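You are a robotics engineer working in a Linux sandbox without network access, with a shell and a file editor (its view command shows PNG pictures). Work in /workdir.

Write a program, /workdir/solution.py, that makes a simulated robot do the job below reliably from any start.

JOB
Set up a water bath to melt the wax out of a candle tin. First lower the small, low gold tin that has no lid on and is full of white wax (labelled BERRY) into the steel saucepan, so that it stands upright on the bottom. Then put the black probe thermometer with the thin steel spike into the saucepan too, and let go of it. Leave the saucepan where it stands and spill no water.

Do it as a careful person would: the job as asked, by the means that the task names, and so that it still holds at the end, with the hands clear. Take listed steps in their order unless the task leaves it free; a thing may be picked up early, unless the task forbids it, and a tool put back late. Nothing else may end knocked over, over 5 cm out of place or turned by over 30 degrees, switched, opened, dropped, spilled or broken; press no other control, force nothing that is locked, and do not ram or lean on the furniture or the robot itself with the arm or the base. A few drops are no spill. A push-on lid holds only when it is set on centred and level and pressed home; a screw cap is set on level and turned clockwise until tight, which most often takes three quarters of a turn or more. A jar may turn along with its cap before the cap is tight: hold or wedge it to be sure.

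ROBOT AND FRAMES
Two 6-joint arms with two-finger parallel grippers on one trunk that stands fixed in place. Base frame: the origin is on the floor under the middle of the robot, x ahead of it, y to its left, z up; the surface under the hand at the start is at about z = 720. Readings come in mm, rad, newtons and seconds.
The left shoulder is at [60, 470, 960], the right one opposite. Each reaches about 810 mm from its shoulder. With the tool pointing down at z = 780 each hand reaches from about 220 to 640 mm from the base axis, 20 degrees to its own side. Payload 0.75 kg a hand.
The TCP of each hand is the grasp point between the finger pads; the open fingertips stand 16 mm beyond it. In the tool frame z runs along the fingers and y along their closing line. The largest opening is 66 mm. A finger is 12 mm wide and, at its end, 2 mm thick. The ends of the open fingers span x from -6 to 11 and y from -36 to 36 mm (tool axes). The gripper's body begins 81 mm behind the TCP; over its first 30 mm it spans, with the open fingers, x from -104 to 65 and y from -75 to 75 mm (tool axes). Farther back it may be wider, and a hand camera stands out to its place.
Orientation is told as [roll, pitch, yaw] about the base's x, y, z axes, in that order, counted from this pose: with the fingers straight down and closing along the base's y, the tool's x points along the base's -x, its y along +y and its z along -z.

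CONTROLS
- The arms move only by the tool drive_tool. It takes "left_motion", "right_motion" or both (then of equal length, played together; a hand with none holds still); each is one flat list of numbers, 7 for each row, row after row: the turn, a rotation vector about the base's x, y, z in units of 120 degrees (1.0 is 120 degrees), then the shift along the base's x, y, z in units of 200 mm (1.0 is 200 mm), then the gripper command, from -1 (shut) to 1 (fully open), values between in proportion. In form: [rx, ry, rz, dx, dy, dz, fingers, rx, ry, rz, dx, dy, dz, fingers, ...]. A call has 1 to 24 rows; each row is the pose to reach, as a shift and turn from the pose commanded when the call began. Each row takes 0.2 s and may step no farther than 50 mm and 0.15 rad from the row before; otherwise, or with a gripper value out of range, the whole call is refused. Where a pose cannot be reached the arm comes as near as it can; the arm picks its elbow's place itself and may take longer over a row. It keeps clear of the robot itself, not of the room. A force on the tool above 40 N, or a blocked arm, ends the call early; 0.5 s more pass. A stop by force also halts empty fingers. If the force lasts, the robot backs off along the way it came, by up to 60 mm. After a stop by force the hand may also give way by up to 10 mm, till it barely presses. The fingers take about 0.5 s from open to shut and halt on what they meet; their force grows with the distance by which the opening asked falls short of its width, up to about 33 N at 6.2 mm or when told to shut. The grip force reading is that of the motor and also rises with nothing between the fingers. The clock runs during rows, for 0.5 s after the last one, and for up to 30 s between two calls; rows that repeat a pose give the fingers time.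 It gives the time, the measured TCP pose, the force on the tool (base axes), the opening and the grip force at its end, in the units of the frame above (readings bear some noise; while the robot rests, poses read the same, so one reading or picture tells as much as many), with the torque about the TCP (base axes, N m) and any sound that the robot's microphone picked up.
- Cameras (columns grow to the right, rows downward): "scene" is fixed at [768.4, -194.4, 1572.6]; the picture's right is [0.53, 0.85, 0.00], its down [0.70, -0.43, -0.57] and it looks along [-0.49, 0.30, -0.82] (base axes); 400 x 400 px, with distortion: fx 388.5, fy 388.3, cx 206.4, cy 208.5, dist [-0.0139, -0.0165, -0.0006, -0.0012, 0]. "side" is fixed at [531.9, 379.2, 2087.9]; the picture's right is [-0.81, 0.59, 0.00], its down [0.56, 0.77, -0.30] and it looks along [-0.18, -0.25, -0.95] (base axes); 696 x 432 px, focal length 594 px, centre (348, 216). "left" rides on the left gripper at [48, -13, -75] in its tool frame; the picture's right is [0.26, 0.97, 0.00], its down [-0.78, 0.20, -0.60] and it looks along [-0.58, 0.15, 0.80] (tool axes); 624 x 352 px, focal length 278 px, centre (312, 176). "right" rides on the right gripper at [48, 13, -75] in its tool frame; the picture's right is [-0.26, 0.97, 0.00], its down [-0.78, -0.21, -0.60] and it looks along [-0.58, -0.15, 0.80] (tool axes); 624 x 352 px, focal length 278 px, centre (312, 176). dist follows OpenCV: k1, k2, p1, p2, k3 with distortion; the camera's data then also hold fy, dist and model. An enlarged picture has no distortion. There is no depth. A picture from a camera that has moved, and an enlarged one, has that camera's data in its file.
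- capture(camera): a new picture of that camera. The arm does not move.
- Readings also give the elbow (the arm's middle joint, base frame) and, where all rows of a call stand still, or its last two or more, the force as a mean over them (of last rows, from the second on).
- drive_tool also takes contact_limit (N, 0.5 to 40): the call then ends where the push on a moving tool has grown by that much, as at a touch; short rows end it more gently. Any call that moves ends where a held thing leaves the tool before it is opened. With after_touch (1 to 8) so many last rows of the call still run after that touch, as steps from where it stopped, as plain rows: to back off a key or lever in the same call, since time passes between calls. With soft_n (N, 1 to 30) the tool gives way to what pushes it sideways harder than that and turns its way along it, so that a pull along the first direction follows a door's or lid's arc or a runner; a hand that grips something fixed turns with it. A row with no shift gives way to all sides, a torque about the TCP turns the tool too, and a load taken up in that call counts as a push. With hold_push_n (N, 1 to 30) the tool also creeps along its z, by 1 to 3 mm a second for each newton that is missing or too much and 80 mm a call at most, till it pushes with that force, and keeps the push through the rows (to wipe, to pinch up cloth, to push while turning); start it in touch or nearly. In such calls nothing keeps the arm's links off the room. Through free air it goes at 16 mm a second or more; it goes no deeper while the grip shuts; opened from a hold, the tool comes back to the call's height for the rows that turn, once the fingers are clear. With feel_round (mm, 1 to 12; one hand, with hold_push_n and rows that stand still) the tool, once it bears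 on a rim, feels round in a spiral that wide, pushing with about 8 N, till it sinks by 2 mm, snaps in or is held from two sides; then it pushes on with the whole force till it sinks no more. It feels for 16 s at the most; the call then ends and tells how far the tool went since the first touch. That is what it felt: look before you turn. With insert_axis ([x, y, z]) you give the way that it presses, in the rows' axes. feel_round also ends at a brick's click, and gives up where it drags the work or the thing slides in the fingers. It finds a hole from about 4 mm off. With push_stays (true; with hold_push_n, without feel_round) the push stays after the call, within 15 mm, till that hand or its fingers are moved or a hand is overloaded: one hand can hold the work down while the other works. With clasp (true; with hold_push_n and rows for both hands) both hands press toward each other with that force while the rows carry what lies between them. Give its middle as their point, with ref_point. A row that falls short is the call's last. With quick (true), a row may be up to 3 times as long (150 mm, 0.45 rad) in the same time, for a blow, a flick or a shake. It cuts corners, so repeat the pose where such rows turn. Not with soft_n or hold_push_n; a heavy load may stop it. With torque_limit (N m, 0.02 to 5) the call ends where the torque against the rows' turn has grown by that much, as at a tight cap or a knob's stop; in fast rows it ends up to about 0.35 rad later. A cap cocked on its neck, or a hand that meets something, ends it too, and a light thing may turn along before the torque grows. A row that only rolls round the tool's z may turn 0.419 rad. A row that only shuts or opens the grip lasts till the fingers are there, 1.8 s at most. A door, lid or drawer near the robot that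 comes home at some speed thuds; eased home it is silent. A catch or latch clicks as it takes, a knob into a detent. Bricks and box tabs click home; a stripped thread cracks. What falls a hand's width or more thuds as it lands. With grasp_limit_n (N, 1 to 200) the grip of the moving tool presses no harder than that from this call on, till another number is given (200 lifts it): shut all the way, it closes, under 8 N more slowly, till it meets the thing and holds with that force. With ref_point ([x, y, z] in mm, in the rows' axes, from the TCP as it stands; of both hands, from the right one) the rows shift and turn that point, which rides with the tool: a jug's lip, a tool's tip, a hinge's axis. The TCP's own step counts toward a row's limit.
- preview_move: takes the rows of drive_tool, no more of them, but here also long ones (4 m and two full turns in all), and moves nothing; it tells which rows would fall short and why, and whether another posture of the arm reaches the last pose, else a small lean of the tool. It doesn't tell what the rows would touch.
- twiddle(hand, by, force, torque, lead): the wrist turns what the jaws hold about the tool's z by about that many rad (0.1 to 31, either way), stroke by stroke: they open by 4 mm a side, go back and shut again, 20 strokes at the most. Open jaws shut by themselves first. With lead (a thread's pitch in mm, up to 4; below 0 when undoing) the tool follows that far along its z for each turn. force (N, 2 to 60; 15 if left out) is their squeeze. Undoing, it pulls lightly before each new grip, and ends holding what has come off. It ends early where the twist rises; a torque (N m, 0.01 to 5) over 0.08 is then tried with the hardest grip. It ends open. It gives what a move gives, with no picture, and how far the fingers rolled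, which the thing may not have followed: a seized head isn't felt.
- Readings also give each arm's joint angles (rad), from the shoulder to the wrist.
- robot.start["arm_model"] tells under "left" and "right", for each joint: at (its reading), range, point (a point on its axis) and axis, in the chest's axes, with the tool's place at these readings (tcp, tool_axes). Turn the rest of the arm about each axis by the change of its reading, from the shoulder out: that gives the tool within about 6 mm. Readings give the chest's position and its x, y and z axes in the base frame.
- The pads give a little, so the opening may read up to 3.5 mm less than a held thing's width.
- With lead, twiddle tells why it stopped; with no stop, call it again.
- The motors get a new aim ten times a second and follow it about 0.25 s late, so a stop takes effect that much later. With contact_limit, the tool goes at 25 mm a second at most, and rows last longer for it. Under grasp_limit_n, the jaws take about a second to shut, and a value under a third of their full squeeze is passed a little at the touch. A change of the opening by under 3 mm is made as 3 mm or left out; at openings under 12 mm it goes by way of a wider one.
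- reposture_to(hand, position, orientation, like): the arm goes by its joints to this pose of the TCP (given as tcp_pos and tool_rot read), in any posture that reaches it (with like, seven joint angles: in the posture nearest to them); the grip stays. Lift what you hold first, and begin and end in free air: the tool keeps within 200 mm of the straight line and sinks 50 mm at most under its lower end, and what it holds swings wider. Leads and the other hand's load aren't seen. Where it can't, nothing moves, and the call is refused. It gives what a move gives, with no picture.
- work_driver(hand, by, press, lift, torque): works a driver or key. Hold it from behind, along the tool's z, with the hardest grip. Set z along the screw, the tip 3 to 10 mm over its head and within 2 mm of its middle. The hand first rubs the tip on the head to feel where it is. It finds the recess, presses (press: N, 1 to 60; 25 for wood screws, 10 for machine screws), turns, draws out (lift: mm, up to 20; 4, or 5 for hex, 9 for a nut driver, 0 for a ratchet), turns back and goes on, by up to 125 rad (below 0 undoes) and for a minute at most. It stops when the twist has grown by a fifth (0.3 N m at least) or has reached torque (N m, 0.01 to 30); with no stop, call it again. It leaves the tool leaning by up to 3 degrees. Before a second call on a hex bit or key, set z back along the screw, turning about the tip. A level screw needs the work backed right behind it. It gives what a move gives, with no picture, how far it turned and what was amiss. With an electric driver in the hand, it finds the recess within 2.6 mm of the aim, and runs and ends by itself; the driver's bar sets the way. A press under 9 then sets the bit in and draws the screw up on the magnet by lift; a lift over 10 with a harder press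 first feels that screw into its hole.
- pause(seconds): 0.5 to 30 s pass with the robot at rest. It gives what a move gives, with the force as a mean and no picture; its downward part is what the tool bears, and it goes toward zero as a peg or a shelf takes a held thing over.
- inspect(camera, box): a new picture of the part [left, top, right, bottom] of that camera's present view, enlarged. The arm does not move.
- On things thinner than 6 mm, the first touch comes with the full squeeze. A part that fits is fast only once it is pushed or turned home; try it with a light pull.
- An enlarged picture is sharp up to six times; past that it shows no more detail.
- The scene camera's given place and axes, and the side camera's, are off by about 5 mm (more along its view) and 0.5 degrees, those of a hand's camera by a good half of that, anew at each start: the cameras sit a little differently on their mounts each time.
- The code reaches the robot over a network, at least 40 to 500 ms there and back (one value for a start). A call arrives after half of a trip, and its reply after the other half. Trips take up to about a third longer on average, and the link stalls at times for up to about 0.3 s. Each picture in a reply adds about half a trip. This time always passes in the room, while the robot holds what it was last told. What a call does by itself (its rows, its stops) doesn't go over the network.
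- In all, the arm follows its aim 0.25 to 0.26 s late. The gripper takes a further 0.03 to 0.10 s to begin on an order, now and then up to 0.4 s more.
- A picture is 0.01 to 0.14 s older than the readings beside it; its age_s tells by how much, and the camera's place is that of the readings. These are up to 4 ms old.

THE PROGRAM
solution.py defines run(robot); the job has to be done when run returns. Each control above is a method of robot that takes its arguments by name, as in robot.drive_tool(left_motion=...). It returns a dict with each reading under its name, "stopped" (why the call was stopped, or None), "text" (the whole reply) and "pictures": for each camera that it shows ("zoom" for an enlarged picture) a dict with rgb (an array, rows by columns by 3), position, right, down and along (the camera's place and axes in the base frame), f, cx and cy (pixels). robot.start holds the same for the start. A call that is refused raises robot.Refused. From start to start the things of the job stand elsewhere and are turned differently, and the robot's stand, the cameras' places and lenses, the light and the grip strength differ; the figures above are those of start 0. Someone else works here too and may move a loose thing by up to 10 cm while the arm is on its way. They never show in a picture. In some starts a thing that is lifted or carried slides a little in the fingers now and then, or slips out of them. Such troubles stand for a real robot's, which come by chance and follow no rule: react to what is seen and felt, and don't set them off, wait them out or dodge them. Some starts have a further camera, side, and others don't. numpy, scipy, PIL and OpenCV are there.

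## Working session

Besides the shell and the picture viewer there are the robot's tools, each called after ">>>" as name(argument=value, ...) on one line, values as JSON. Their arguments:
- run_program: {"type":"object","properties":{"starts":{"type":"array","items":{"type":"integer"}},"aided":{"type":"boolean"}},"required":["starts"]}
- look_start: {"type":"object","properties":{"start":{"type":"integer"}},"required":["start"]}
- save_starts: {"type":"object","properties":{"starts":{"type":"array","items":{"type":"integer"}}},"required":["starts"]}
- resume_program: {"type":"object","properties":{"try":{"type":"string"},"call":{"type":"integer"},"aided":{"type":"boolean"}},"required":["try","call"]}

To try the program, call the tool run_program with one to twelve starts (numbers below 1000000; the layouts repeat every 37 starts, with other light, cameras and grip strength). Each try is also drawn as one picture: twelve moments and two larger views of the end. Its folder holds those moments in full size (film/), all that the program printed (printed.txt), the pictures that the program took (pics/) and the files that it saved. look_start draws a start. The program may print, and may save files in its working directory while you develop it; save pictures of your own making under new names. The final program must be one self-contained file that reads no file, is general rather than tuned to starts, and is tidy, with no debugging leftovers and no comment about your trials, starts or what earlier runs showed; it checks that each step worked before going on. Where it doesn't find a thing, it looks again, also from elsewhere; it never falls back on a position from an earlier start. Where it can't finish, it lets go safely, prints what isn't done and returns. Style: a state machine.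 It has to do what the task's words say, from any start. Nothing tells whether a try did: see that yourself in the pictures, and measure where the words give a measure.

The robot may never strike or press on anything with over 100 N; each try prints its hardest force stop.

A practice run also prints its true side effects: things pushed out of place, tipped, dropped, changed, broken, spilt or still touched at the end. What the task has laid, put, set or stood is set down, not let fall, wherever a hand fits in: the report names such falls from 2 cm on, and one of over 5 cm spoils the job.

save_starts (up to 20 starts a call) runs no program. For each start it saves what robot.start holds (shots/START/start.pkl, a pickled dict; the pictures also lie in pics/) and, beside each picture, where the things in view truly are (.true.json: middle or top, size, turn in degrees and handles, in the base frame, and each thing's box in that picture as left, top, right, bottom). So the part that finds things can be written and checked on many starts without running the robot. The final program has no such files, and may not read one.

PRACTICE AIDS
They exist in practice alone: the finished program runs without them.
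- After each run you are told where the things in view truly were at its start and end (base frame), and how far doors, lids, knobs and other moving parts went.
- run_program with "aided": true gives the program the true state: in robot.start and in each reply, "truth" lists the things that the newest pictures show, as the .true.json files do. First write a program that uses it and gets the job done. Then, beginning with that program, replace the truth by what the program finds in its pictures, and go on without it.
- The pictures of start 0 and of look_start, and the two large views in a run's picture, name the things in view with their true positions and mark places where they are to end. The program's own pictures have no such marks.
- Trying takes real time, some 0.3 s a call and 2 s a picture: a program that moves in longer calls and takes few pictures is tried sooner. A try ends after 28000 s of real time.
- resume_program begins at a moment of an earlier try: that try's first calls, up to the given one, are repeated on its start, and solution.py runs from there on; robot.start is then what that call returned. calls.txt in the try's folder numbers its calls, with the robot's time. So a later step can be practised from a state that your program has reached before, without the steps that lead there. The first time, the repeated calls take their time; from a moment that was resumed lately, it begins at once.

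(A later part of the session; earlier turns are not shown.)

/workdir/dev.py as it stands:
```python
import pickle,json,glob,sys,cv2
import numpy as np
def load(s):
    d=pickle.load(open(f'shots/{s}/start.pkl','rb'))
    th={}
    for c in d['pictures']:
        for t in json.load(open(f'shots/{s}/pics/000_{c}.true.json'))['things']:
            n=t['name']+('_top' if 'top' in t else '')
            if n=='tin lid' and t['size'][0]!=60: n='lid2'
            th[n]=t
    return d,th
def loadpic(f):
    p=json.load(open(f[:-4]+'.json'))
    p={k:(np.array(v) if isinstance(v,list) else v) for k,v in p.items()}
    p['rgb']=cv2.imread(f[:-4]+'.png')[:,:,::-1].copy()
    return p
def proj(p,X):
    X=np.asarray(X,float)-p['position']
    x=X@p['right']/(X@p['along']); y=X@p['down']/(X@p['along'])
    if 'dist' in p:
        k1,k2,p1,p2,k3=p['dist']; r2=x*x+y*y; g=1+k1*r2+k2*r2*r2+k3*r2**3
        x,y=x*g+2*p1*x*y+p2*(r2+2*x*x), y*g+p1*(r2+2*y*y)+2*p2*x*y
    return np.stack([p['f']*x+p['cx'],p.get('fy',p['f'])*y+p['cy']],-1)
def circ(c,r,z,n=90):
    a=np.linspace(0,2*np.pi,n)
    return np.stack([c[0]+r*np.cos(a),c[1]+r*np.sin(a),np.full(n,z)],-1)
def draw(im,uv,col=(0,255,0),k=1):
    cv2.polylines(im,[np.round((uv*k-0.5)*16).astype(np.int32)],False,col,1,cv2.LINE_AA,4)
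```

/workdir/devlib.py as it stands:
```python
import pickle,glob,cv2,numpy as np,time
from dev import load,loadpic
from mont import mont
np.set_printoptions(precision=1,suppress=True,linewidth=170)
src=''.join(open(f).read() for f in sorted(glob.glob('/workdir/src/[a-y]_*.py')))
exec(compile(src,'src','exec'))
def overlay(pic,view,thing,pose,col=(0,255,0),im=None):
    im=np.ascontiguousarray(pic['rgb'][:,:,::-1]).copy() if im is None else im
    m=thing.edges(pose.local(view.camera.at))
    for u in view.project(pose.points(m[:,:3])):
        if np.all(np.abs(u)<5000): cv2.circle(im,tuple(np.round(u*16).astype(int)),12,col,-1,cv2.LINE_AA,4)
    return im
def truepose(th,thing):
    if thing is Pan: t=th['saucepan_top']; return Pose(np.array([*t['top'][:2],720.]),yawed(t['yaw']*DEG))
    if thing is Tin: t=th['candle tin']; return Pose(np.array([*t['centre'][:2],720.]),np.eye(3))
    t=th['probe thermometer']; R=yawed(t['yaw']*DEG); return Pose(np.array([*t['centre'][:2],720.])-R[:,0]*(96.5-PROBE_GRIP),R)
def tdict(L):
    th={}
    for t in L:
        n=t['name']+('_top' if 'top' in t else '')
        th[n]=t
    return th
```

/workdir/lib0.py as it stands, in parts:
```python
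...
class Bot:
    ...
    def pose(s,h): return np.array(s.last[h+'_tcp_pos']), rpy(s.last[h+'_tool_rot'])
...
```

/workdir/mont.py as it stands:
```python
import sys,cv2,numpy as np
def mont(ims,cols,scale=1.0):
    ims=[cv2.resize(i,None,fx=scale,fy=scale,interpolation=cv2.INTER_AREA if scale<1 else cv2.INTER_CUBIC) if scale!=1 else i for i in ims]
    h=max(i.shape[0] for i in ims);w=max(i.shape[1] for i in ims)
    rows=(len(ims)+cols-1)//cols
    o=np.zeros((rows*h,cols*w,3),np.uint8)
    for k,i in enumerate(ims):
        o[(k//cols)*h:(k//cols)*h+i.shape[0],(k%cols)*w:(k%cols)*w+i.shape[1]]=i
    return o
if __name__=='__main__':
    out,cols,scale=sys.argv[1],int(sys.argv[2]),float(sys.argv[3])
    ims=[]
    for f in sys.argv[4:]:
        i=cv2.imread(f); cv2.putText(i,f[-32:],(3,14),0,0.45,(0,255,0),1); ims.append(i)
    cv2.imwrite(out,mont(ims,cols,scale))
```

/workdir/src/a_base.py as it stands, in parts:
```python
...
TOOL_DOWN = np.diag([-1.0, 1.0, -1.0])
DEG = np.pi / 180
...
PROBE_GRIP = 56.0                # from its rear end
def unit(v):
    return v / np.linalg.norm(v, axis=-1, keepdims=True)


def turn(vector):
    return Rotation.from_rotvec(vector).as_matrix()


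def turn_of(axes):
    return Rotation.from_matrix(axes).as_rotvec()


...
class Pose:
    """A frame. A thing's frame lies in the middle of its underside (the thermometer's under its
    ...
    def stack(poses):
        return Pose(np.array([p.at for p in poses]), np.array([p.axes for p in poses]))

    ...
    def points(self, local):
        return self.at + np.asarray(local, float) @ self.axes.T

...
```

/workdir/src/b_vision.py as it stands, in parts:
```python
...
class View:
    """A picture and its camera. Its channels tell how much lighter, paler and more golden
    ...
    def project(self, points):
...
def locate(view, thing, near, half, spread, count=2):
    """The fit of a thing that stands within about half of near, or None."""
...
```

View /workdir/runs/006_start0/film.png

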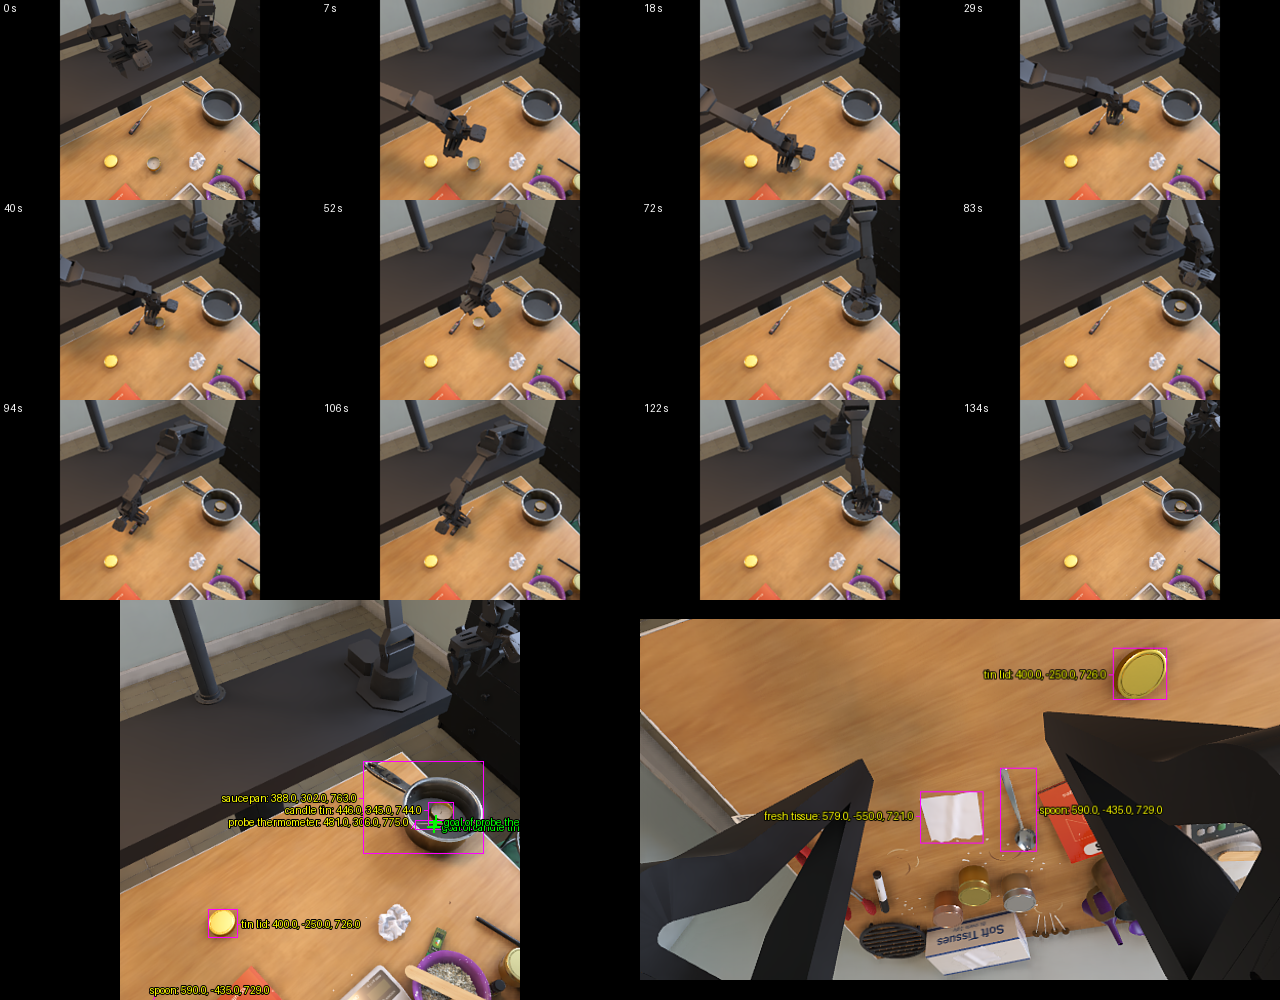

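```bash
cd /workdir && wc -l src/* && ls runs/006_start0 | tr '\n' ' ' && sed -n 1,100p runs/006_start0/log.txt | sed 's/  */ /g; s/\[ /[/g; s/\. / /g; s/\.\]/]/g' | cut -c1-175
```

```text
  101 src/a_base.py
  337 src/b_vision.py
  159 src/c_arm.py
  198 src/d_plan.py
  247 src/e_job.py
   46 src/z_dev.py
 1088 total
calls.txt film film.png log.txt o001.jpg o002.jpg o003.jpg o004.jpg o005.jpg o006.jpg o007.jpg o008.jpg o009.jpg o010.jpg o011.jpg o012.jpg o013.jpg o014.jpg o015.jpg o016.jpg o017.jpg o018.jpg o019.jpg o020.jpg o021.jpg o022.jpg o023.jpg o024.jpg o025.jpg o026.jpg o027.jpg o028.jpg o029.jpg o030.jpg o031.jpg o032.jpg o033.jpg o034.jpg o035.jpg o036.jpg o037.jpg o038.jpg o039.jpg o040.jpg o041.jpg pics printed.txt solution.py views.pkl == survey t0
 fit o004 sauce ok sup 0.61 seen 1.00 [458.3 327 720 ] d [2.3 -0 0 ] n [0 0] yaw 0
 fit o005 candl ok sup 0.86 seen 1.00 [520.8 -88.5 720 ] d [0.3 -0 0 ] n [0 0] yaw 0
 fit o006 therm ok sup 0.88 seen 1.00 [305.1 -61.6 720 ] d [-2.9 -1.6 0 ] n [0 0] yaw 118
== plan t0
 l t5 cmd [-45.1 232.8 -33.2] [-0.4 -0.5 0.1] got [-43.4 229.7 -31 ] [-0.6 0.3 -0.1] at [301.7 466.7 1032.3] F [14 -1 6] op 66.0 
== approach t5 right candle tin cost 5.1 src [520.8 -88.5 720 ] hold [0.9 0 26.1] [0 -10 0] place [360 20 720] 45 skew [0 0 0]
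 r t7 cmd [201.9 -88.3 -182.5] [4.8 -9.5 44.9] got [198.2 -88.5 -174.1] [6.3 -9.2 44.8] at [486.8 -119 893.4] F [3 3 5] op 66.0 
 r t8 cmd [3.7 0.2 -43.3] [-1.2 -0.9 0 ] got [5.4 -1.5 -43.6] [-1.4 -0.8 0.2] at [492.2 -120.5 849.8] F [1 0 4] op 66.0 
 fit o008 candl NO sup 0.06 seen 1.00 [525.1 -82.8 707.5] d [4.3 5.7 -12.5] n [0 0] yaw 45
 fit o008 candl ok sup 0.77 seen 1.00 [514.8 -102.5 712.3] d [4.5 2.5 -7.7] n [0 0] yaw 0
 r t10 cmd [14.4 9.8 -40.4] [0.2 -0.1 -0.2] got [9.6 6.7 -46.3] [-0.5 0.4 0.1] at [501.8 -113.8 803.5] F [-17 -13 2] op 66.0 
 r t10 cmd [4.8 3.1 5.9] [0.8 -0.5 -0.3] got [4.2 3.7 4.3] [0.7 -0.6 -0.2] at [506 -110.1 807.8] F [-17 -14 1] op 66.0 
 fit o009 candl ok sup 0.87 seen 1.00 [516.3 -101.9 716.9] d [1.5 0.6 4.6] n [2.8 -0.7] yaw 45
 r t12 cmd [10.6 3.1 -26.8] [0.7 2.9 -0.1] got [12.5 3.8 -24.5] [0.9 2.8 -0.2] at [518.5 -106.3 783.3] F [-21 -16 2] op 66.0 
 r t12 cmd [-1.9 -0.7 -2.3] [-0.2 0.1 0.2] got [0.7 0.9 -0.5] [0.2 -0.2 0 ] at [519.2 -105.4 782.8] F [7 6 4] op 66.0 
 r t13 cmd [-2.6 -1.6 -1.8] [-0.4 0.3 0.2] got [-3 -2.1 -4.5] [-0.3 0.4 0.1] at [516.2 -107.5 778.3] F [10 7 3] op 66.0 
 r t14 cmd [0.4 0.5 2.7] [-0.1 -0.1 0.1] got [-0.1 -0.4 -0.5] [-0 0.2 -0.1] at [516.1 -107.9 777.8] F [2 3 0] op 66.0 
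 r t15 cmd [0.5 0.9 3.2] [-0.1 -0.3 0.2] got [-1.6 -1.2 0.9] [-0.4 0.4 0.4] at [514.5 -109.1 778.7] F [-17 -12 0] op 66.0 
 r t16 cmd [2.1 2.1 2.3] [0.4 -0.7 -0.3] got [3.2 1.7 2.8] [0.3 -0.7 -0.4] at [517.7 -107.4 781.5] F [-1 -1 0] op 66.0 
 fit o010 candl ok sup 0.90 seen 1.00 [519.5 -101.6 718.4] d [-1.1 1.3 1 ] n [1 0.6] yaw 45
 r t17 cmd [-1.1 2.5 0.6] [-0.6 1 0.1] got [0.1 2.8 4.7] [-0.2 0.4 0.1] at [517.8 -104.6 786.2] F [-19 -16 2] op 66.0 
 r t18 cmd [-1.2 -0.3 -4.1] [-0.4 0.6 0 ] got [-2 -0.3 -3 ] [-0.4 0.4 -0.1] at [515.8 -104.9 783.2] F [-22 -16 2] op 66.0 
 fit o011 candl ok sup 0.91 seen 1.00 [520.1 -101.4 719 ] d [-0.5 -0.5 0.4] n [0.1 0.3] yaw 45
 r t19 cmd [5 4.4 -38.1] [-0.2 0.3 0.1] got [3 3.7 -38.1] [-0.6 0.7 0.1] at [518.8 -101.2 745.1] F [-20 -16 6] op 66.0 
 r t20 cmd [2 0.7 0 ] [0.3 -0.4 -0.1] got [2.3 2.2 -0.1] [0.5 -0.4 -0.1] at [521.1 -99 745 ] F [-16 -13 5] op 66.0 
 fit o012 candl ok sup 0.97 seen 0.84 [519.8 -100.4 718.9] d [-0.4 0.7 -0.1] n [0 0] yaw 45
== grasp t20 right candle tin cost 5.1 src [519.8 -100.4 718.9] hold [0.9 0 26.1] [0 -10 0] place [360 20 720] 45 skew [-2.2 -3.2 0 ]
 r t21 cmd [0 0 0] [0 0 0] got [1 0.7 0.2] [0 -0.2 -0 ] at [522.1 -98.3 745.2] F [-20 -14 5] op 57.0 
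 r t22 cmd [0 0 40] [0 0 0] got [-5.3 -4.2 12 ] [-1.5 2 0 ] at [516.8 -102.5 757.2] F [-4 -3 -8] op 57.0 
 r t23 cmd [5.3 4.2 28 ] [1.5 -2 -0.1] got [7.7 4.7 26.9] [1.5 -2.1 0.1] at [524.5 -97.8 784.1] F [-4 -3 -8] op 57.0 
 fit o013 candl ok sup 0.98 seen 0.70 [523.6 -99.4 757.5] d [1.3 0.6 -0.3] n [-1 0.4] yaw 45
== bring t23 right candle tin cost 5.1 src [519.8 -100.4 718.9] hold [2 0 26.5] [1 -9.8 -0.1] place [360 20 720] 45 skew [-2.2 -3.2 0 ]
 r t25 cmd [0 0 100.9] [0 0 0] got [4 2.2 99.7] [-0 -0.2 0.1] at [528.5 -95.6 883.8] F [-5 -4 -9] op 57.0 
 r t26 cmd [-167.1 117 1.2] [-0.9 0.9 -0.2] got [-166.4 116.9 13.4] [0.4 -0.2 -0.2] at [362.1 21.3 897.2] F [-7 -12 -8] op 57.0 
 r t28 cmd [-0.7 0.1 -106.7] [-0 1.4 -0 ] got [-0.9 4.5 -82.9] [1.3 0.3 0.1] at [361.2 25.8 814.3] F [2 5 5] op 57.0 
 r t29 cmd [0.2 -4.4 -23.8] [-1.3 1.2 0 ] got [-2.2 -5.7 -26.1] [-1.5 1.3 -0.1] at [359 20.1 788.2] F [-4 -3 4] op 57.0 
 fit o014 candl ok sup 0.97 seen 0.70 [357.1 18.4 762 ] d [-0.5 -0.2 0.3] n [0.4 0.2] yaw 45
== set_down t29 right candle tin cost 5.1 src [519.8 -100.4 718.9] hold [2.4 -0.1 26.2] [0.8 -10 -0.1] place [360 20 718.9] 45 skew [-2.2 -3.2 0 ]
 r t30 cmd [2.7 1.5 -31 ] [0.2 -0.4 0 ] got [4.6 0.1 -31.2] [0.4 -0.3 0.1] at [363.6 20.2 757 ] F [-1 -1 4] op 57.0 
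 r t31 cmd [-1.9 1.4 0.2] [-0.2 -0.1 -0.1] got [0.3 0.1 -0.3] [-0 -0.3 -0.6] at [363.9 20.3 756.7] F [0 0 4] op 57.0 
 r t32 cmd [-2.2 1.3 0.5] [-0.2 0.2 0.5] got [-2.2 -1.3 -2.5] [-0.7 0.3 0.2] at [361.7 19 754.2] F [-13 -23 3] op 57.0 
 r t32 cmd [0 2.6 3 ] [0.6 -0.1 0.3] got [-1.6 2.8 0.5] [0.4 0.2 0.9] at [360.1 21.8 754.7] F [-8 -12 2] op 57.0 
 r t33 cmd [1.6 -0.2 2.5] [0.1 -0.3 -0.6] got [0.4 0.1 1.3] [-0.1 0.1 -0.4] at [360.5 21.9 756 ] F [-12 -20 2] op 57.0 
 fit o015 candl ok sup 0.98 seen 0.69 [358.7 20.3 729.7] d [0.1 0.1 -0.1] n [0.4 0.1] yaw 45
 r t34 cmd [-0 -0 -4] [0 0 0] got [0.2 0.7 0 ] [0.2 -0.2 0 ] at [360.7 22.6 756 ] F [-7 -10 3] op 57.0 
 r t35 cmd [-0 -0 -4] [0 0 0] got [-0.2 -0.7 -4.8] [-0.2 0.2 -0 ] at [360.5 21.9 751.2] F [-12 -19 4] op 57.0 
 r t36 cmd [-0 -0 -4] [0 0 0] got [-0.3 0 -2.9] [0 0 0] at [360.2 21.9 748.3] F [-12 -19 5] op 57.0 
 r t36 cmd [-0 -0 -4] [0 0 0] got [0.9 0.9 -1.3] [0.2 -0.2 0 ] at [361.1 22.8 747 ] F [-12 -19 7] op 57.0 
== release t36 right candle tin cost 5.1 src [519.8 -100.4 718.9] hold [2.2 0 26.3] [0.8 -10 -0.1] place [360 20 718.9] 45 skew [-2.2 -3.2 0 ]
 r t38 cmd [0 0 0] [0 0 0] got [0.1 0 0 ] [0 0 -0.1] at [361.2 22.8 747 ] F [-6 -8 1] op 66.0 
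 r t40 cmd [-7.6 -9.4 68.9] [-0 -0 0] got [-6.5 -11.3 46.7] [-0.8 0.5 0.1] at [354.7 11.5 793.7] F [13 21 -6] op 66.0 
 r t41 cmd [-1.1 1.9 22.2] [0.8 -0.5 -0.1] got [-2 0.9 22 ] [0.4 -0.4 -0.4] at [352.7 12.4 815.7] F [7 11 -7] op 66.0 
 fit o018 candl ok sup 0.86 seen 1.00 [360.1 19.9 721.4] d [0.6 -1.4 0.8] n [0 0] yaw 45
== plan t41 right candle tin cost 5.1 src [519.8 -100.4 718.9] hold [2.2 0 26.3] [0.8 -10 -0.1] place [360 20 718.9] 45 skew [-2.2 -3.2 0 ]
 r t42 cmd [0 0 69.3] [0 0 0] got [0.4 0.2 62.5] [-0.3 0.2 0.1] at [353.1 12.6 878.2] F [-2 -3 -8] op 66.0 
 r t46 cmd [-53.1 -482.8 151.9] [-3.3 8.2 -44.4] got [-50.4 -472.9 175.5] [-2.9 6.8 -44.4] at [302.7 -460.3 1053.7] F [0 1 -10] op 66.0 
 r t47 cmd [-2.7 -9.9 -23.6] [-0.6 1.8 -0.1] got [-2.8 -10 -13 ] [-0.4 0.8 -0.2] at [299.9 -470.3 1040.7] F [5 1 8] op 66.0 
== view_pan t47 left candle tin cost 0.8 src [360.1 19.9 721.4] hold [4 0 25.5] [0 5 0] place [437.5 339 726 ] -30 skew [0 0 0]
 l t49 cmd [121.7 -119.8 -130.4] [0.4 -0.4 -30 ] got [114.8 -114.9 -127.5] [0.1 -0.5 -29.4] at [413.8 353.6 904.9] F [-14 5 0] op 66.0 
 l t50 cmd [6.9 -4.9 -2.9] [0.3 -0 -0.6] got [7.8 -4.8 -4.8] [0.2 0 -0.8] at [421.6 348.8 900.1] F [-14 6 0] op 66.0 
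 fit o019 sauce ok sup 0.70 seen 0.66 [458.2 306.1 724.2] d [-6.2 3.1 4.2] n [0.8 6.1] yaw -0
== plan t50 left candle tin cost 0.8 src [360.1 19.9 721.4] hold [4 0 25.5] [0 5 0] place [437.5 339 726 ] -30 skew [6.1 1.2 0 ]
== approach t50 left candle tin cost 0.8 src [360.1 19.9 721.4] hold [4 0 25.5] [0 5 0] place [436.6 325.2 727.2] 0 skew [6.1 1.2 0 ]
 l t52 cmd [-72.4 -331.9 -15.1] [-1.5 11 44.9] got [-68.9 -330.9 -18.4] [-4.2 2.5 44.9] at [352.7 17.9 881.7] F [-16 21 -3] op 66.0 
 l t53 cmd [-3.5 -1 -23 ] [-1.3 0.4 0.6] got [-1.6 -3.8 -19 ] [-1.6 0.1 0.7] at [351.1 14.1 862.7] F [5 -6 5] op 66.0 
 fit o020 candl ok sup 0.89 seen 1.00 [353.3 20.6 726.8] d [-6.8 0.7 5.4] n [0 0] yaw 15
 l t55 cmd [12.2 9.2 -38.6] [0.1 0.2 -0.2] got [10.1 8.1 -36.5] [-0.1 0.1 -0.1] at [361.2 22.2 826.2] F [3 -4 5] op 66.0 
 fit o021 candl ok sup 0.85 seen 1.00 [354.8 20.8 724.9] d [1.4 0.2 -1.9] n [-1.1 -0.5] yaw 15
 fit o021 candl ok sup 0.83 seen 1.00 [354.7 20.7 725 ] d [1.4 1.6 -1.9] n [-1 -0.5] yaw -0
 l t56 cmd [-1.1 -0.5 -37.7] [0.8 -0.7 -0.1] got [2.4 1.2 -38.4] [0.7 -0.5 0.1] at [363.6 23.4 787.8] F [5 -6 5] op 66.0 
 l t57 cmd [-3.5 -1.7 0.7] [0.1 -0.3 -0.1] got [-3.8 -2.1 -0.4] [0.3 -0.2 -0.3] at [359.8 21.3 787.4] F [1 -1 4] op 66.0 
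 fit o022 candl ok sup 0.93 seen 1.00 [353.2 20.8 724 ] d [0.2 1 -1.1] n [-0.3 0 ] yaw 15
 fit o023 candl ok sup 0.92 seen 1.00 [353.2 20.9 724.2] d [0.4 0.1 0.1] n [0.1 0.3] yaw 15
 l t59 cmd [-2.6 1 -37.7] [-0.5 -0.3 0.2] got [-2.5 0.8 -36.5] [-0.2 -0.1 -0.1] at [357.3 22.1 750.9] F [4 -5 6] op 66.0 
 fit o024 candl ok sup 0.96 seen 0.83 [353.4 21.6 723.5] d [0.1 0.3 -0.6] n [0 0] yaw 15
== grasp t59 left candle tin cost 0.8 src [353.4 21.6 723.5] hold [4 0 25.5] [0 5 0] place [436.6 325.2 727.2] 0 skew [4.9 1.7 0 ]
 l t60 cmd [0 0 0] [0 0 0] got [-0.1 -0.2 -0.6] [-0.1 -0 0 ] at [357.2 21.9 750.3] F [5 -6 9] op 56.8 
 l t61 cmd [0 0 40] [0 0 0] got [-6.3 7.3 11.6] [2.2 1.5 0.3] at [350.9 29.2 761.9] F [8 -10 -10] op 56.8 
 l t62 cmd [6.3 -7.3 28.4] [-2.2 -1.5 -0.1] got [4.3 -6.3 25.1] [-1.8 -1.2 -0.3] at [355.2 22.9 787 ] F [-3 2 -10] op 56.8 
 fit o025 candl ok sup 0.97 seen 0.72 [351.7 22.2 760.2] d [0.2 0.1 -0 ] n [-0.1 0.1] yaw 15
== bring t62 left candle tin cost 0.8 src [353.4 21.6 723.5] hold [3.6 -0.3 26.8] [0.8 5.3 -0.2] place [436.6 325.2 727.2] 0 skew [4.9 1.7 0 ]
 l t64 cmd [0 0 98] [0 0 0] got [4.9 -6.1 96.5] [-0.1 -0 0.1] at [360.1 16.8 883.5] F [-2 2 -9] op 56.8 
 l t67 cmd [90.1 325.9 1.5] [-2.8 -8.9 -74.7] got [90.6 319.6 17.3] [-4.9 2.5 -74.6] at [450.7 336.4 900.8] F [20 -6 -4] op 56.8 
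 l t68 cmd [-0.5 6.3 -15.8] [2.3 -4.8 0 ] got [-0.5 9.5 -14.6] [2.4 -4.3 -1.1] at [450.2 345.9 886.2] F [19 -6 -4] op 56.8 
 l t68 cmd [0 -3.2 -30.2] [-0.1 -0.4 0.7] got [4.2 -2 -13.4] [-0.7 -3 0.4] at [454.4 343.9 872.8] F [3 0 6] op 56.8 
 l t69 cmd [-4.2 -1.2 -16.8] [0.6 2.5 0 ] got [-5.4 -0.9 -17.9] [0.9 2.4 0.4] at [449 343 854.9] F [-8 3 2] op 56.8 
 fit o026 candl ok sup 0.91 seen 0.73 [447.3 346.1 828.5] d [-0.2 -0.3 0.4] n [1.1 0.9] yaw -60
== set_down t69 left candle tin cost 0.8 src [353.4 21.6 723.5] hold [3.7 -0.7 26.4] [2.4 5.7 -0.1] place [448.6 345.9 727.2] -60 skew [4.9 1.7 0 ]
 l t71 cmd [0.8 -0.6 -89.3] [0.9 -1.2 -0 ] got [0.9 -1.4 -87.1] [0.5 -1 -0 ] at [449.9 341.6 767.8] F [4 0 5] op 56.8 
 l t72 cmd [-0.1 0.8 -2.2] [0.4 -0.2 -0.1] got [-0.4 0.1 -3.1] [0.4 -0.4 0.1] at [449.5 341.7 764.7] F [5 0 4] op 56.8 
 fit o027 candl ok sup 0.97 seen 0.72 [448.9 344.9 737.5] d [0.5 -0.3 -0.8] n [-1.2 -0.5] yaw -60
 l t73 cmd [-0 -0 -4] [0 0 0] got [-0.4 0.3 -3.4] [0.1 -0.1 -0 ] at [449.1 342 761.3] F [5 -1 6] op 56.8 
 l t74 cmd [-0 -0 -4] [0 0 0] got [-0.2 -0.1 -3.9] [-0.1 -0 -0.1] at [448.9 341.9 757.4] F [4 -1 6] op 56.8 
 l t74 cmd [-0 -0 -4] [0 0 0] got [0.1 0.1 -4 ] [-0 0 0] at [449 342 753.4] F [4 -2 4] op 56.8 
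 l t75 cmd [-0 -0 -4] [0 0 0] got [-0.3 0.1 -1.5] [0 -0 -0] at [448.7 342.1 751.9] F [-3 1 12] op 56.8 
 l t76 cmd [-0 -0 -4] [0 0 0] got [0.4 -0.2 -0.2] [0 -0 -0.2] at [449.1 341.9 751.7] F [-2 0 20] op 56.8 
== release t76 left candle tin cost 0.8 src [353.4 21.6 723.5] hold [3.2 -0.5 27.2] [1.3 5.8 -0.2] place [448.6 345.9 727.2] -60 skew [4.9 1.7 0 ]
 l t78 cmd [0 0 0] [0 0 0] got [-1.7 0.7 -7.6] [0.1 0.5 -0.1] at [447.4 342.6 744.1] F [-1 0 6] op 66.0 
 l t79 cmd [0.9 -7.6 69.6] [-0 0.1 -0 ] got [-5.6 -3.2 50.3] [1 2.2 0.1] at [441.8 339.4 794.4] F [-2 1 -10] op 66.0 
```

```bash
cd /workdir && cat > lg.sh <<'EOF'
#!/bin/bash
sed 's/  */ /g; s/\[ /[/g; s/\. / /g; s/\.\]/]/g; s/ \]/]/g' /workdir/runs/$1/log.txt | cut -c1-175
EOF
chmod +x lg.sh; ./lg.sh 006_start0 | sed -n '101,200p' | sed -n '/== grasp/,$p'; cd runs/006_start0; python3 ../../mont.py ../../v/a.png 4 0.64 o026.jpg o027.jpg o030.jpg o031.jpg o034.jpg o035.jpg o036.jpg o037.jpg o038.jpg o039.jpg o040.jpg o041.jpg
```

```text
== grasp t105 left thermometer cost 5.0 src [297.7 -75.2 721.4] hold [-3 0 17.8] [0 0 180] place [508.6 350.5 789.4] -135 skew [5.2 3.5 0]
 l t106 cmd [0 0 0] [0 0 0] got [8.7 3.1 0] [-0.2 -0.5 -0.3] at [306.9 -73.8 740.8] F [3 0 18] op 20.0 
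 l t108 cmd [0 0 40] [0 0 0] got [-8.3 8.1 0.9] [2.5 1.9 -0.2] at [298.6 -65.7 741.7] F [8 -15 -6] op 20.0 
 l t109 cmd [8.3 -8.1 39.1] [-2.5 -1.9 0.5] got [3.5 -4.1 28] [-0.8 -1 0.5] at [302.1 -69.8 769.7] F [-1 3 -9] op 20.0 
 l t110 cmd [4.8 -4 11.1] [-1.7 -0.9 -0.1] got [4.5 -7.6 13.1] [-2.1 -1.2 -0.2] at [306.6 -77.4 782.8] F [13 -27 -7] op 20.0 
 fit o036 therm ok sup 0.98 seen 0.50 [305.7 -75.3 765] d [0.9 -0.8 1.5] n [1.9 3] yaw 121
== bring t110 left thermometer cost 5.0 src [297.7 -75.2 721.4] hold [-2.7 1.3 17.7] [1 -5.6 -179.7] place [508.6 350.5 789.4] -135 skew [5.2 3.5 0]
 l t112 cmd [0 0 102.2] [0 0 0] got [2.3 -4.5 108.2] [-0.9 -0.3 -0.2] at [308.9 -81.9 891] F [-14 28 -3] op 20.0 
 l t116 cmd [199.7 414.9 17.1] [-3.4 -24.9 91.3] got [197.1 413 10.2] [-1.5 -29.9 87.8] at [506 331.1 901.2] F [14 -8 -4] op 20.0 
 l t117 cmd [2.6 1.9 6.9] [-1.7 -1.5 -0] got [3.2 1.9 6.4] [-1.6 -1.8 -0.2] at [509.2 333 907.6] F [17 -9 -3] op 20.0 
 fit o037 therm ok sup 0.84 seen 0.50 [518.5 338.1 888.5] d [4.4 0.7 -2.4] n [-29.4 -8.7] yaw -153
== set_down t117 left thermometer cost 5.0 src [297.7 -75.2 721.4] hold [-1.1 2.4 21.7] [4.2 -16.4 -176.4] place [513.4 337.3 789.4] -150 skew [5.2 3.5 0]
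 l t119 cmd [-3 -2.6 -86.8] [2.9 5.2 5.3] got [-5.8 1.4 -71.9] [2.7 3.3 5.9] at [503.4 334.4 835.7] F [-14 8 5] op 20.0 
 l t120 cmd [2.8 -4 -14.9] [0.3 1.3 -0.3] got [4.3 -4.7 -14.2] [-0.1 1.1 -0.1] at [507.7 329.7 821.5] F [-15 8 3] op 20.0 
 fit o038 therm ok sup 0.71 seen 0.52 [516.1 337.1 800.4] d [1.2 0.6 -1.6] n [-22.7 -14.7] yaw -147
 l t121 cmd [-0 -0 -4] [0 0 0] got [0.2 -0.7 -3.6] [-0.1 0.2 -0.1] at [507.9 329 817.9] F [-11 6 4] op 20.0 
 l t122 cmd [-0 -0 -4] [0 0 0] got [1.1 -0.6 -2.6] [-0.1 -0.4 -0.1] at [509 328.4 815.3] F [-5 3 6] op 20.0 
 l t122 cmd [-0 -0 -4] [0 0 0] got [1 -0.6 -3.1] [-0.1 -0.3 0.1] at [510 327.8 812.2] F [0 0 6] op 20.0 
 l t123 cmd [-0 -0 -4] [0 0 0] got [0.3 0.1 -3.2] [-0 0 0] at [510.3 327.9 809] F [1 0 6] op 20.0 
 l t124 cmd [-0 -0 -4] [0 0 0] got [0.3 -0.3 -1.2] [-0 -0.3 0.2] at [510.6 327.6 807.8] F [2 -3 8] op 20.0 
== release t124 left thermometer cost 5.0 src [297.7 -75.2 721.4] hold [-0.1 1.6 23.8] [2.2 -13.9 -178.9] place [513.4 337.3 789.4] -150 skew [5.2 3.5 0]
 l t125 cmd [0 0 0] [0 0 0] got [0.4 0.3 -2.4] [0.2 0 -0.3] at [511 327.9 805.4] F [4 -2 6] op 35.9 
 l t127 cmd [-20.9 -25.8 61.6] [-0.1 0.4 -0] got [-26.5 -21.2 40.5] [1 1.9 0.2] at [484.5 306.7 845.9] F [5 -2 -8] op 35.9 
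 l t128 cmd [5.6 -4.6 21.1] [-1 -1.9 -0.1] got [4.3 -4.9 18.8] [-0.5 -1.3 -0] at [488.8 301.8 864.7] F [-1 2 -10] op 35.9 
== check_pan t128 left thermometer cost 5.0 src [297.7 -75.2 721.4] hold [-0.1 1.6 23.8] [2.2 -13.9 -178.9] place [513.4 337.3 789.4] -150 skew [5.2 3.5 0]
 l t129 cmd [0 0 20.3] [0 0 0] got [0.8 -0.8 21] [-0.2 -0.3 0.1] at [489.6 301 885.7] F [-1 1 -9] op 66.0 
 l t131 cmd [-64 -0.8 17.9] [-22.3 17.7 -2.5] got [-56.4 -5.6 26.6] [-22.7 16.3 0.5] at [433.2 295.4 912.3] F [16 -7 -4] op 66.0 
 l t132 cmd [-7.6 4.8 -8.7] [0.4 0.9 -1] got [-9.9 4.3 -7.5] [0.1 1.6 -0.7] at [423.3 299.7 904.8] F [18 -8 -1] op 66.0 
 fit o041 sauce ok sup 0.67 seen 0.67 [450.7 325.5 722.4] d [-1.2 -3 0.8] n [1 -0.7] yaw 0
== finish t132 left [] cost 5.0 src [297.7 -75.2 721.4] hold [-0.1 1.6 23.8] [2.2 -13.9 -178.9] place [513.4 337.3 789.4] -150 skew [5 2.3 0]
 l t134 cmd [-123.3 170.1 125.3] [2.2 -5.4 -35.5] got [-116.8 166.6 132.2] [-0.8 -0.5 -36] at [306.5 466.3 1037] F [11 0 2] op 66.0 
```

View /workdir/v/a.png

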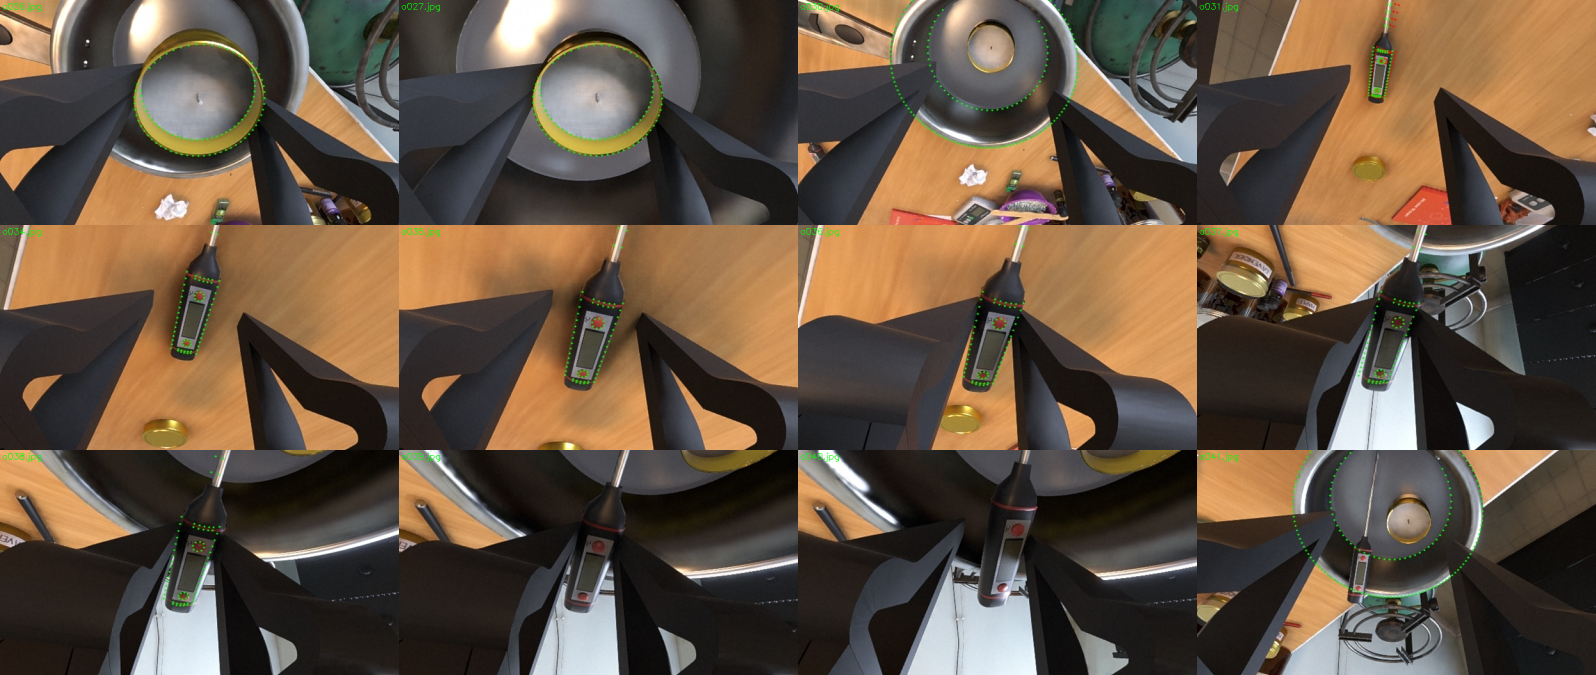

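```bash
cd /workdir && ./lg.sh 006_start0 | sed -n '101,200p' | sed -n '/== approach/,/== grasp/p'; python3 - <<'EOF'
import sys; sys.path.insert(0,'/workdir')
from devlib import *
D=pickle.load(open('/workdir/runs/005_start24/data.pkl','rb'))
_,th=load(24); T=truepose(th,Probe); ims=[]
def toolpose(rd,h): return Pose(np.array(rd[h+'_tcp_pos']),Rotation.from_euler('xyz',rd[h+'_tool_rot']).as_matrix()@TOOL_DOWN)
for s,tag in ((0,'side:zoom:thermo'),(7,'side:zoom:thermo'),(24,'scene:zoom:thermo')):
    D=pickle.load(open(f'/workdir/runs/005_start{s}/data.pkl','rb')); _,th=load(s); T=truepose(th,Probe)
    p=[x for x in D['pics'] if x[0]==tag][0][1]; v=View(p); f=locate(v,Probe,T.at,30,[15,15,0,0,0,.1])
    S,Y=np.meshgrid(np.arange(-5,95,.125),np.arange(-14,14,.125))
    P=f.pose.points(np.stack([S-PROBE_GRIP,Y,np.full(S.shape,17.)],-1)); uv=v.project(P).astype(np.float32)
    im=cv2.remap(p['rgb'][:,:,::-1].copy(),uv[...,0],uv[...,1],cv2.INTER_CUBIC)
    for k in range(0,95,5): cv2.line(im,((k+5)*8,0),((k+5)*8,12 if k%10 else 24),(0,255,0))
    for k in (-10,-5,0,5,10): cv2.line(im,(0,(k+14)*8),(20,(k+14)*8),(0,255,0))
    ims.append(im)
cv2.imwrite('/workdir/v/a.png',np.vstack(ims))
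EOF
```

```text
== approach t83 left thermometer cost 5.0 src [305.1 -61.6 720] hold [-3 0 17.8] [0 0 180] place [508.6 350.5 789.4] -135 skew [5.4 2.2 0]
 l t88 cmd [-145.6 -404.5 -19.9] [1.3 4.1 -2.9] got [-145 -400.5 -11.9] [0.5 -1.7 -2.8] at [295.5 -38.1 893] F [-12 27 -3] op 49.9 
 l t89 cmd [-0.6 -4 -45.2] [-0.6 1.5 0.1] got [-1.3 -8.9 -39.3] [-0.9 1 0] at [294.2 -47 853.7] F [2 -7 5] op 49.9 
 fit o031 therm NO sup 0.40 seen 0.77 [300.3 -71.5 722.7] d [-4.8 -9.9 2.7] n [0 0] yaw 117
 fit o031 therm ok sup 0.87 seen 0.76 [298.8 -74.7 718.7] d [-2.3 3 -1.3] n [0 0] yaw 121
 l t92 cmd [6.2 -30.2 -57.2] [0.7 0.8 3.8] got [5.1 -22.2 -63.7] [0.7 0.8 3.6] at [299.3 -69.2 790] F [-15 32 2] op 49.9 
 l t92 cmd [1.1 -8 6.5] [-0.3 -0.4 0.4] got [2.5 -9.2 5.6] [-0.4 -0.5 0.5] at [301.8 -78.4 795.6] F [-15 33 2] op 49.9 
 fit o032 therm ok sup 0.87 seen 0.68 [297 -75.2 720.9] d [-1.8 -0.5 2.2] n [-0.8 0.2] yaw 121
 l t94 cmd [-3.7 1.2 -28.9] [-0.4 -0.2 -0.3] got [-1.3 -2.4 -22.6] [-0.8 -0.5 0.1] at [300.5 -80.8 773] F [4 -7 5] op 49.9 
 l t94 cmd [-2.4 3.6 -6.3] [0.4 0.3 -0.6] got [-4 4.7 -12] [1 0.6 -0.5] at [296.5 -76.1 761] F [7 -13 2] op 49.9 
 l t95 cmd [1.6 -1.1 5.7] [-0.6 -0.3 0.1] got [-0.9 2 -5.5] [0.1 0.1 0] at [295.6 -74.1 755.5] F [9 -19 -2] op 49.9 
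 l t96 cmd [2.5 -3.1 11.2] [-0.7 -0.4 0.1] got [0.6 -0.8 5.4] [0 0 0] at [296.2 -74.9 760.9] F [0 -1 -4] op 49.9 
 l t97 cmd [1.9 -2.3 5.8] [-0.7 -0.4 0.1] got [0.9 -1.9 0] [-0.5 -0.3 -0.1] at [297.1 -76.8 760.9] F [13 -30 -7] op 49.9 
 l t97 cmd [1 -0.4 5.8] [-0.2 -0.1 0.1] got [-0.7 1.7 0.3] [0.4 0.3 0.1] at [296.4 -75.1 761.2] F [5 -11 -9] op 49.9 
 l t98 cmd [1.7 -2.1 5.5] [-0.6 -0.4 0] got [2 -1.9 7] [-0.6 -0.5 -0.2] at [298.4 -77 768.2] F [15 -33 -7] op 49.9 
 fit o033 therm ok sup 0.93 seen 0.70 [297.9 -75.1 722.3] d [1.3 -0.6 1.4] n [-1.1 0] yaw 122
 fit o034 therm ok sup 0.93 seen 0.70 [296.8 -73.6 720.6] d [-0.7 1.2 -1.8] n [-0.6 -0.2] yaw 122
 l t100 cmd [-0.2 0.9 -29.8] [-0.6 -0.2 0.5] got [1.6 -2.9 -14.3] [-1.8 -1 0.3] at [300 -79.9 753.9] F [3 -7 5] op 49.9 
 l t101 cmd [-1.8 3.8 -15.5] [1.2 0.7 0] got [-1.9 3.3 -13] [0.9 0.5 0.2] at [298.1 -76.6 740.9] F [-14 28 9] op 49.9 
 l t102 cmd [0.1 0.5 -2.5] [0.3 0.2 -0.1] got [0 -0.1 -0.1] [0.1 0.1 0] at [298.1 -76.7 740.8] F [-15 30 13] op 49.9 
 l t103 cmd [0.1 0.6 -2.4] [0.2 0.1 -0.1] got [0.1 -0.2 -0.1] [0.2 -0 0.2] at [298.2 -76.9 740.7] F [-12 25 16] op 49.9 
 l t103 cmd [0 0.8 -2.3] [-0 0.1 -0.2] got [0.2 -0.2 0.1] [-0.1 0.2 -0] at [298.4 -77.1 740.8] F [0 -5 17] op 49.9 
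 l t104 cmd [-0.2 1 -2.4] [0.1 -0.1 -0.2] got [0 0 -0.1] [0 0 0] at [298.4 -77.1 740.7] F [8 -18 19] op 49.9 
 l t105 cmd [-0.2 1 -2.3] [0.1 -0.1 -0.2] got [-0.2 0.2 0.1] [0 -0 -0.2] at [298.2 -76.9 740.8] F [-15 28 20] op 49.9 
 fit o035 therm ok sup 0.97 seen 0.72 [297.7 -75.2 721.4] d [1 -1.7 0.9] n [0 0] yaw 122
== grasp t105 left thermometer cost 5.0 src [297.7 -75.2 721.4] hold [-3 0 17.8] [0 0 180] place [508.6 350.5 789.4] -135 skew [5.2 3.5 0]
```

View /workdir/v/a.png

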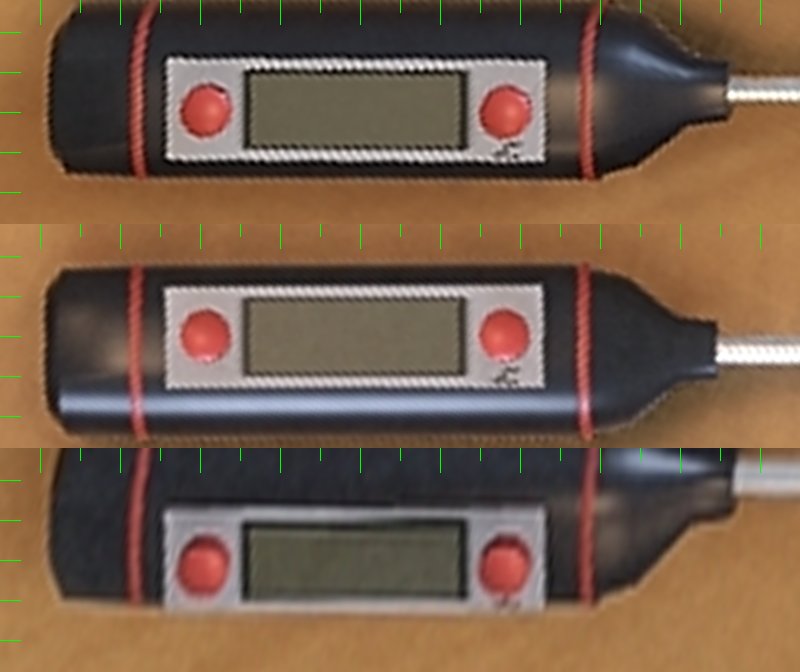

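```bash
cd /workdir && cat > u11.py <<'EOF'
from devlib import *
np.set_printoptions(precision=2,suppress=True,linewidth=170)
J6=[0,1,3,4,5,6]
def fk(m,q):
    R=np.eye(3);t=np.zeros(3);ax=[];pt=[]
    for k,j in enumerate(J6):
        a=unit(np.array(m['axis'][j]));p=np.array(m['point'][j])
        ax.append(R@a);pt.append(R@p+t)
        Q=turn(a*(q[k]-m['at'][j])); t=t+R@(p-Q@p); R=R@Q
    P=R@np.array(m['tcp'])+t; ax=np.array(ax)
    return Pose(P+[0,0,960],R@np.array(m['tool_axes']).T),np.vstack([np.cross(ax,P-np.array(pt)).T,ax.T])
def ik(m,q,T):
    q=q.copy()
    for _ in range(12):
        P,J=fk(m,q); q+=np.clip(np.linalg.solve(J,np.r_[T.at-P.at,turn_of(T.axes@P.axes.T)]),-.2,.2)
    return q
def toolpose(rd,h): return Pose(np.array(rd[h+'_tcp_pos']),Rotation.from_euler('xyz',rd[h+'_tool_rot']).as_matrix()@TOOL_DOWN)
for s in [0,2,4,7,12,24]:
  D=pickle.load(open(f'runs/005_start{s}/data.pkl','rb')); st=D['start']
  for h in('left','right'):
    m=st['arm_model'][h]; C=toolpose(st,h); qp=np.array(st[h+'_joint angles'])[J6]; rows=[];fe=[]
    for hh,d,w,r in D['log']:
        if hh!=h: continue
        C=Pose(C.at+d,turn(w)@C.axes); q=np.array(r[h+'_joint angles'])[J6]
        P,J=fk(m,q); fe.append(np.linalg.norm(P.at-toolpose(r,h).at))
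        c=ik(m,q,C); tau=J.T@np.r_[np.array(r[h+'_force'])/1000,r[h+'_torque']]
        rows.append(np.r_[q-qp,c-q,tau]); qp=q
    A=np.array(rows); out=[]
    for j in range(6):
        up=A[A[:,j]>.01,6+j]/DEG; dn=A[A[:,j]<-.01,6+j]/DEG
        f=lambda x:'%5.2f~%.2f'%(np.median(x),np.std(x)) if len(x) else '    -     '
        out.append(f(up)+'/'+f(dn))
    print(s,h[0],' | '.join(out),'fk %.1f'%max(fe))
    print('       kp',[float(np.round(np.polyfit(A[:,6+j],A[:,12+j],1)[0],1)) for j in range(6)],'r',[float(np.round(np.corrcoef(A[:,6+j],A[:,12+j])[0,1],2)) for j in range(6)]) if s in(0,7) else 0
EOF
python3 u11.py
```

```text
0 l  0.53~0.38/ 0.32~0.34 |  1.03~0.95/-0.93~0.64 |  0.47~0.71/-0.78~0.72 | -0.33~0.64/-0.66~0.60 |  0.22~0.56/-0.38~0.66 |  0.54~0.76/ 0.34~0.66 fk 0.6
       kp [-21.4, -17.1, -237.1, -0.3, 136.3, -0.5] r [-0.31, -0.24, -0.86, -0.02, 0.68, -0.14]
0 r  0.69~0.24/ 0.54~0.27 |  1.40~0.70/-1.61~0.73 | -1.24~1.80/-0.94~1.45 | -1.00~0.12/-1.36~0.73 | -0.16~0.90/-2.14~1.58 |  1.49~0.54/ 0.44~0.32 fk 0.8
       kp [-37.8, -58.0, -63.0, -4.0, 39.2, -1.8] r [-0.37, -0.43, -0.5, -0.34, 0.45, -0.34]
2 l  0.57~0.22/ 0.05~0.18 |  1.08~0.97/-1.06~0.81 |  0.37~0.73/-0.83~1.02 | -0.50~0.69/-0.69~0.63 |  0.34~1.03/-0.56~0.91 |  0.51~0.73/ 0.31~0.40 fk 0.8
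2 r  0.04~0.16/ 0.08~0.00 |  0.69~0.41/-1.66~0.51 | -0.72~0.83/-1.55~0.74 |  0.45~0.54/ 0.46~0.21 |  0.84~0.55/ 0.06~0.59 |  0.11~0.07/-0.16~0.12 fk 0.9
4 l  0.63~0.23/ 0.25~0.23 |  0.92~1.03/-1.35~0.82 |  0.64~0.92/-0.43~1.01 | -0.67~0.83/-0.84~0.59 |  0.33~1.05/-0.71~1.01 |  0.72~0.67/ 0.29~0.24 fk 0.8
4 r  0.53~0.33/ 0.30~0.14 |  0.67~0.61/-1.52~0.95 |  0.90~0.87/-0.08~1.07 | -0.97~0.09/-0.36~0.89 | -1.11~1.25/-0.50~1.15 |  0.45~0.44/ 0.33~0.19 fk 0.9
7 l  0.42~0.21/-0.05~0.22 |  0.92~0.90/-0.87~0.72 |  0.10~0.70/-1.04~0.83 | -0.25~0.57/-0.82~0.54 |  0.44~0.77/-0.45~0.74 |  0.72~0.58/-0.03~0.29 fk 0.8
       kp [12.5, -9.7, -196.4, -1.5, 115.8, -1.2] r [0.12, -0.15, -0.86, -0.09, 0.74, -0.32]
7 r  0.30~0.36/ 0.05~0.24 |  1.30~0.44/-1.01~0.58 | -0.46~1.25/-1.88~0.83 | -0.93~0.37/-0.10~0.31 |  0.73~0.76/-0.37~1.33 |  0.27~0.14/ 0.44~0.20 fk 1.2
       kp [-32.1, -123.3, -41.9, 0.9, 5.4, -0.6] r [-0.33, -0.71, -0.22, 0.05, 0.05, -0.12]
12 l  0.48~0.31/-0.34~0.26 |  0.88~0.93/-1.29~0.64 | -0.27~0.71/-1.03~0.83 | -0.13~0.56/-0.89~0.55 |  0.58~0.62/-0.19~0.67 |  0.53~0.51/ 0.01~0.32 fk 0.9
12 r  0.45~0.31/ 0.17~0.16 |  1.07~1.42/-1.81~1.40 |  0.96~1.28/-0.60~2.81 | -0.82~0.22/-1.57~1.01 | -0.08~1.85/-2.50~1.99 |  1.56~0.77/ 0.17~0.20 fk 0.8
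24 l  0.31~0.17/-0.03~0.14 |  0.93~0.91/-0.98~0.69 |  0.05~0.73/-1.03~0.90 | -0.32~0.61/-0.78~0.57 |  0.35~0.65/-0.12~0.75 |  0.33~0.53/ 0.18~0.34 fk 0.8
24 r  0.33~0.44/ 0.18~0.17 |  1.19~1.78/-1.38~1.65 |  0.73~1.81/-0.48~2.43 | -1.19~0.34/-1.18~0.78 | -2.50~2.06/-1.16~1.61 |  0.43~0.44/ 0.61~0.36 fk 1.0
```

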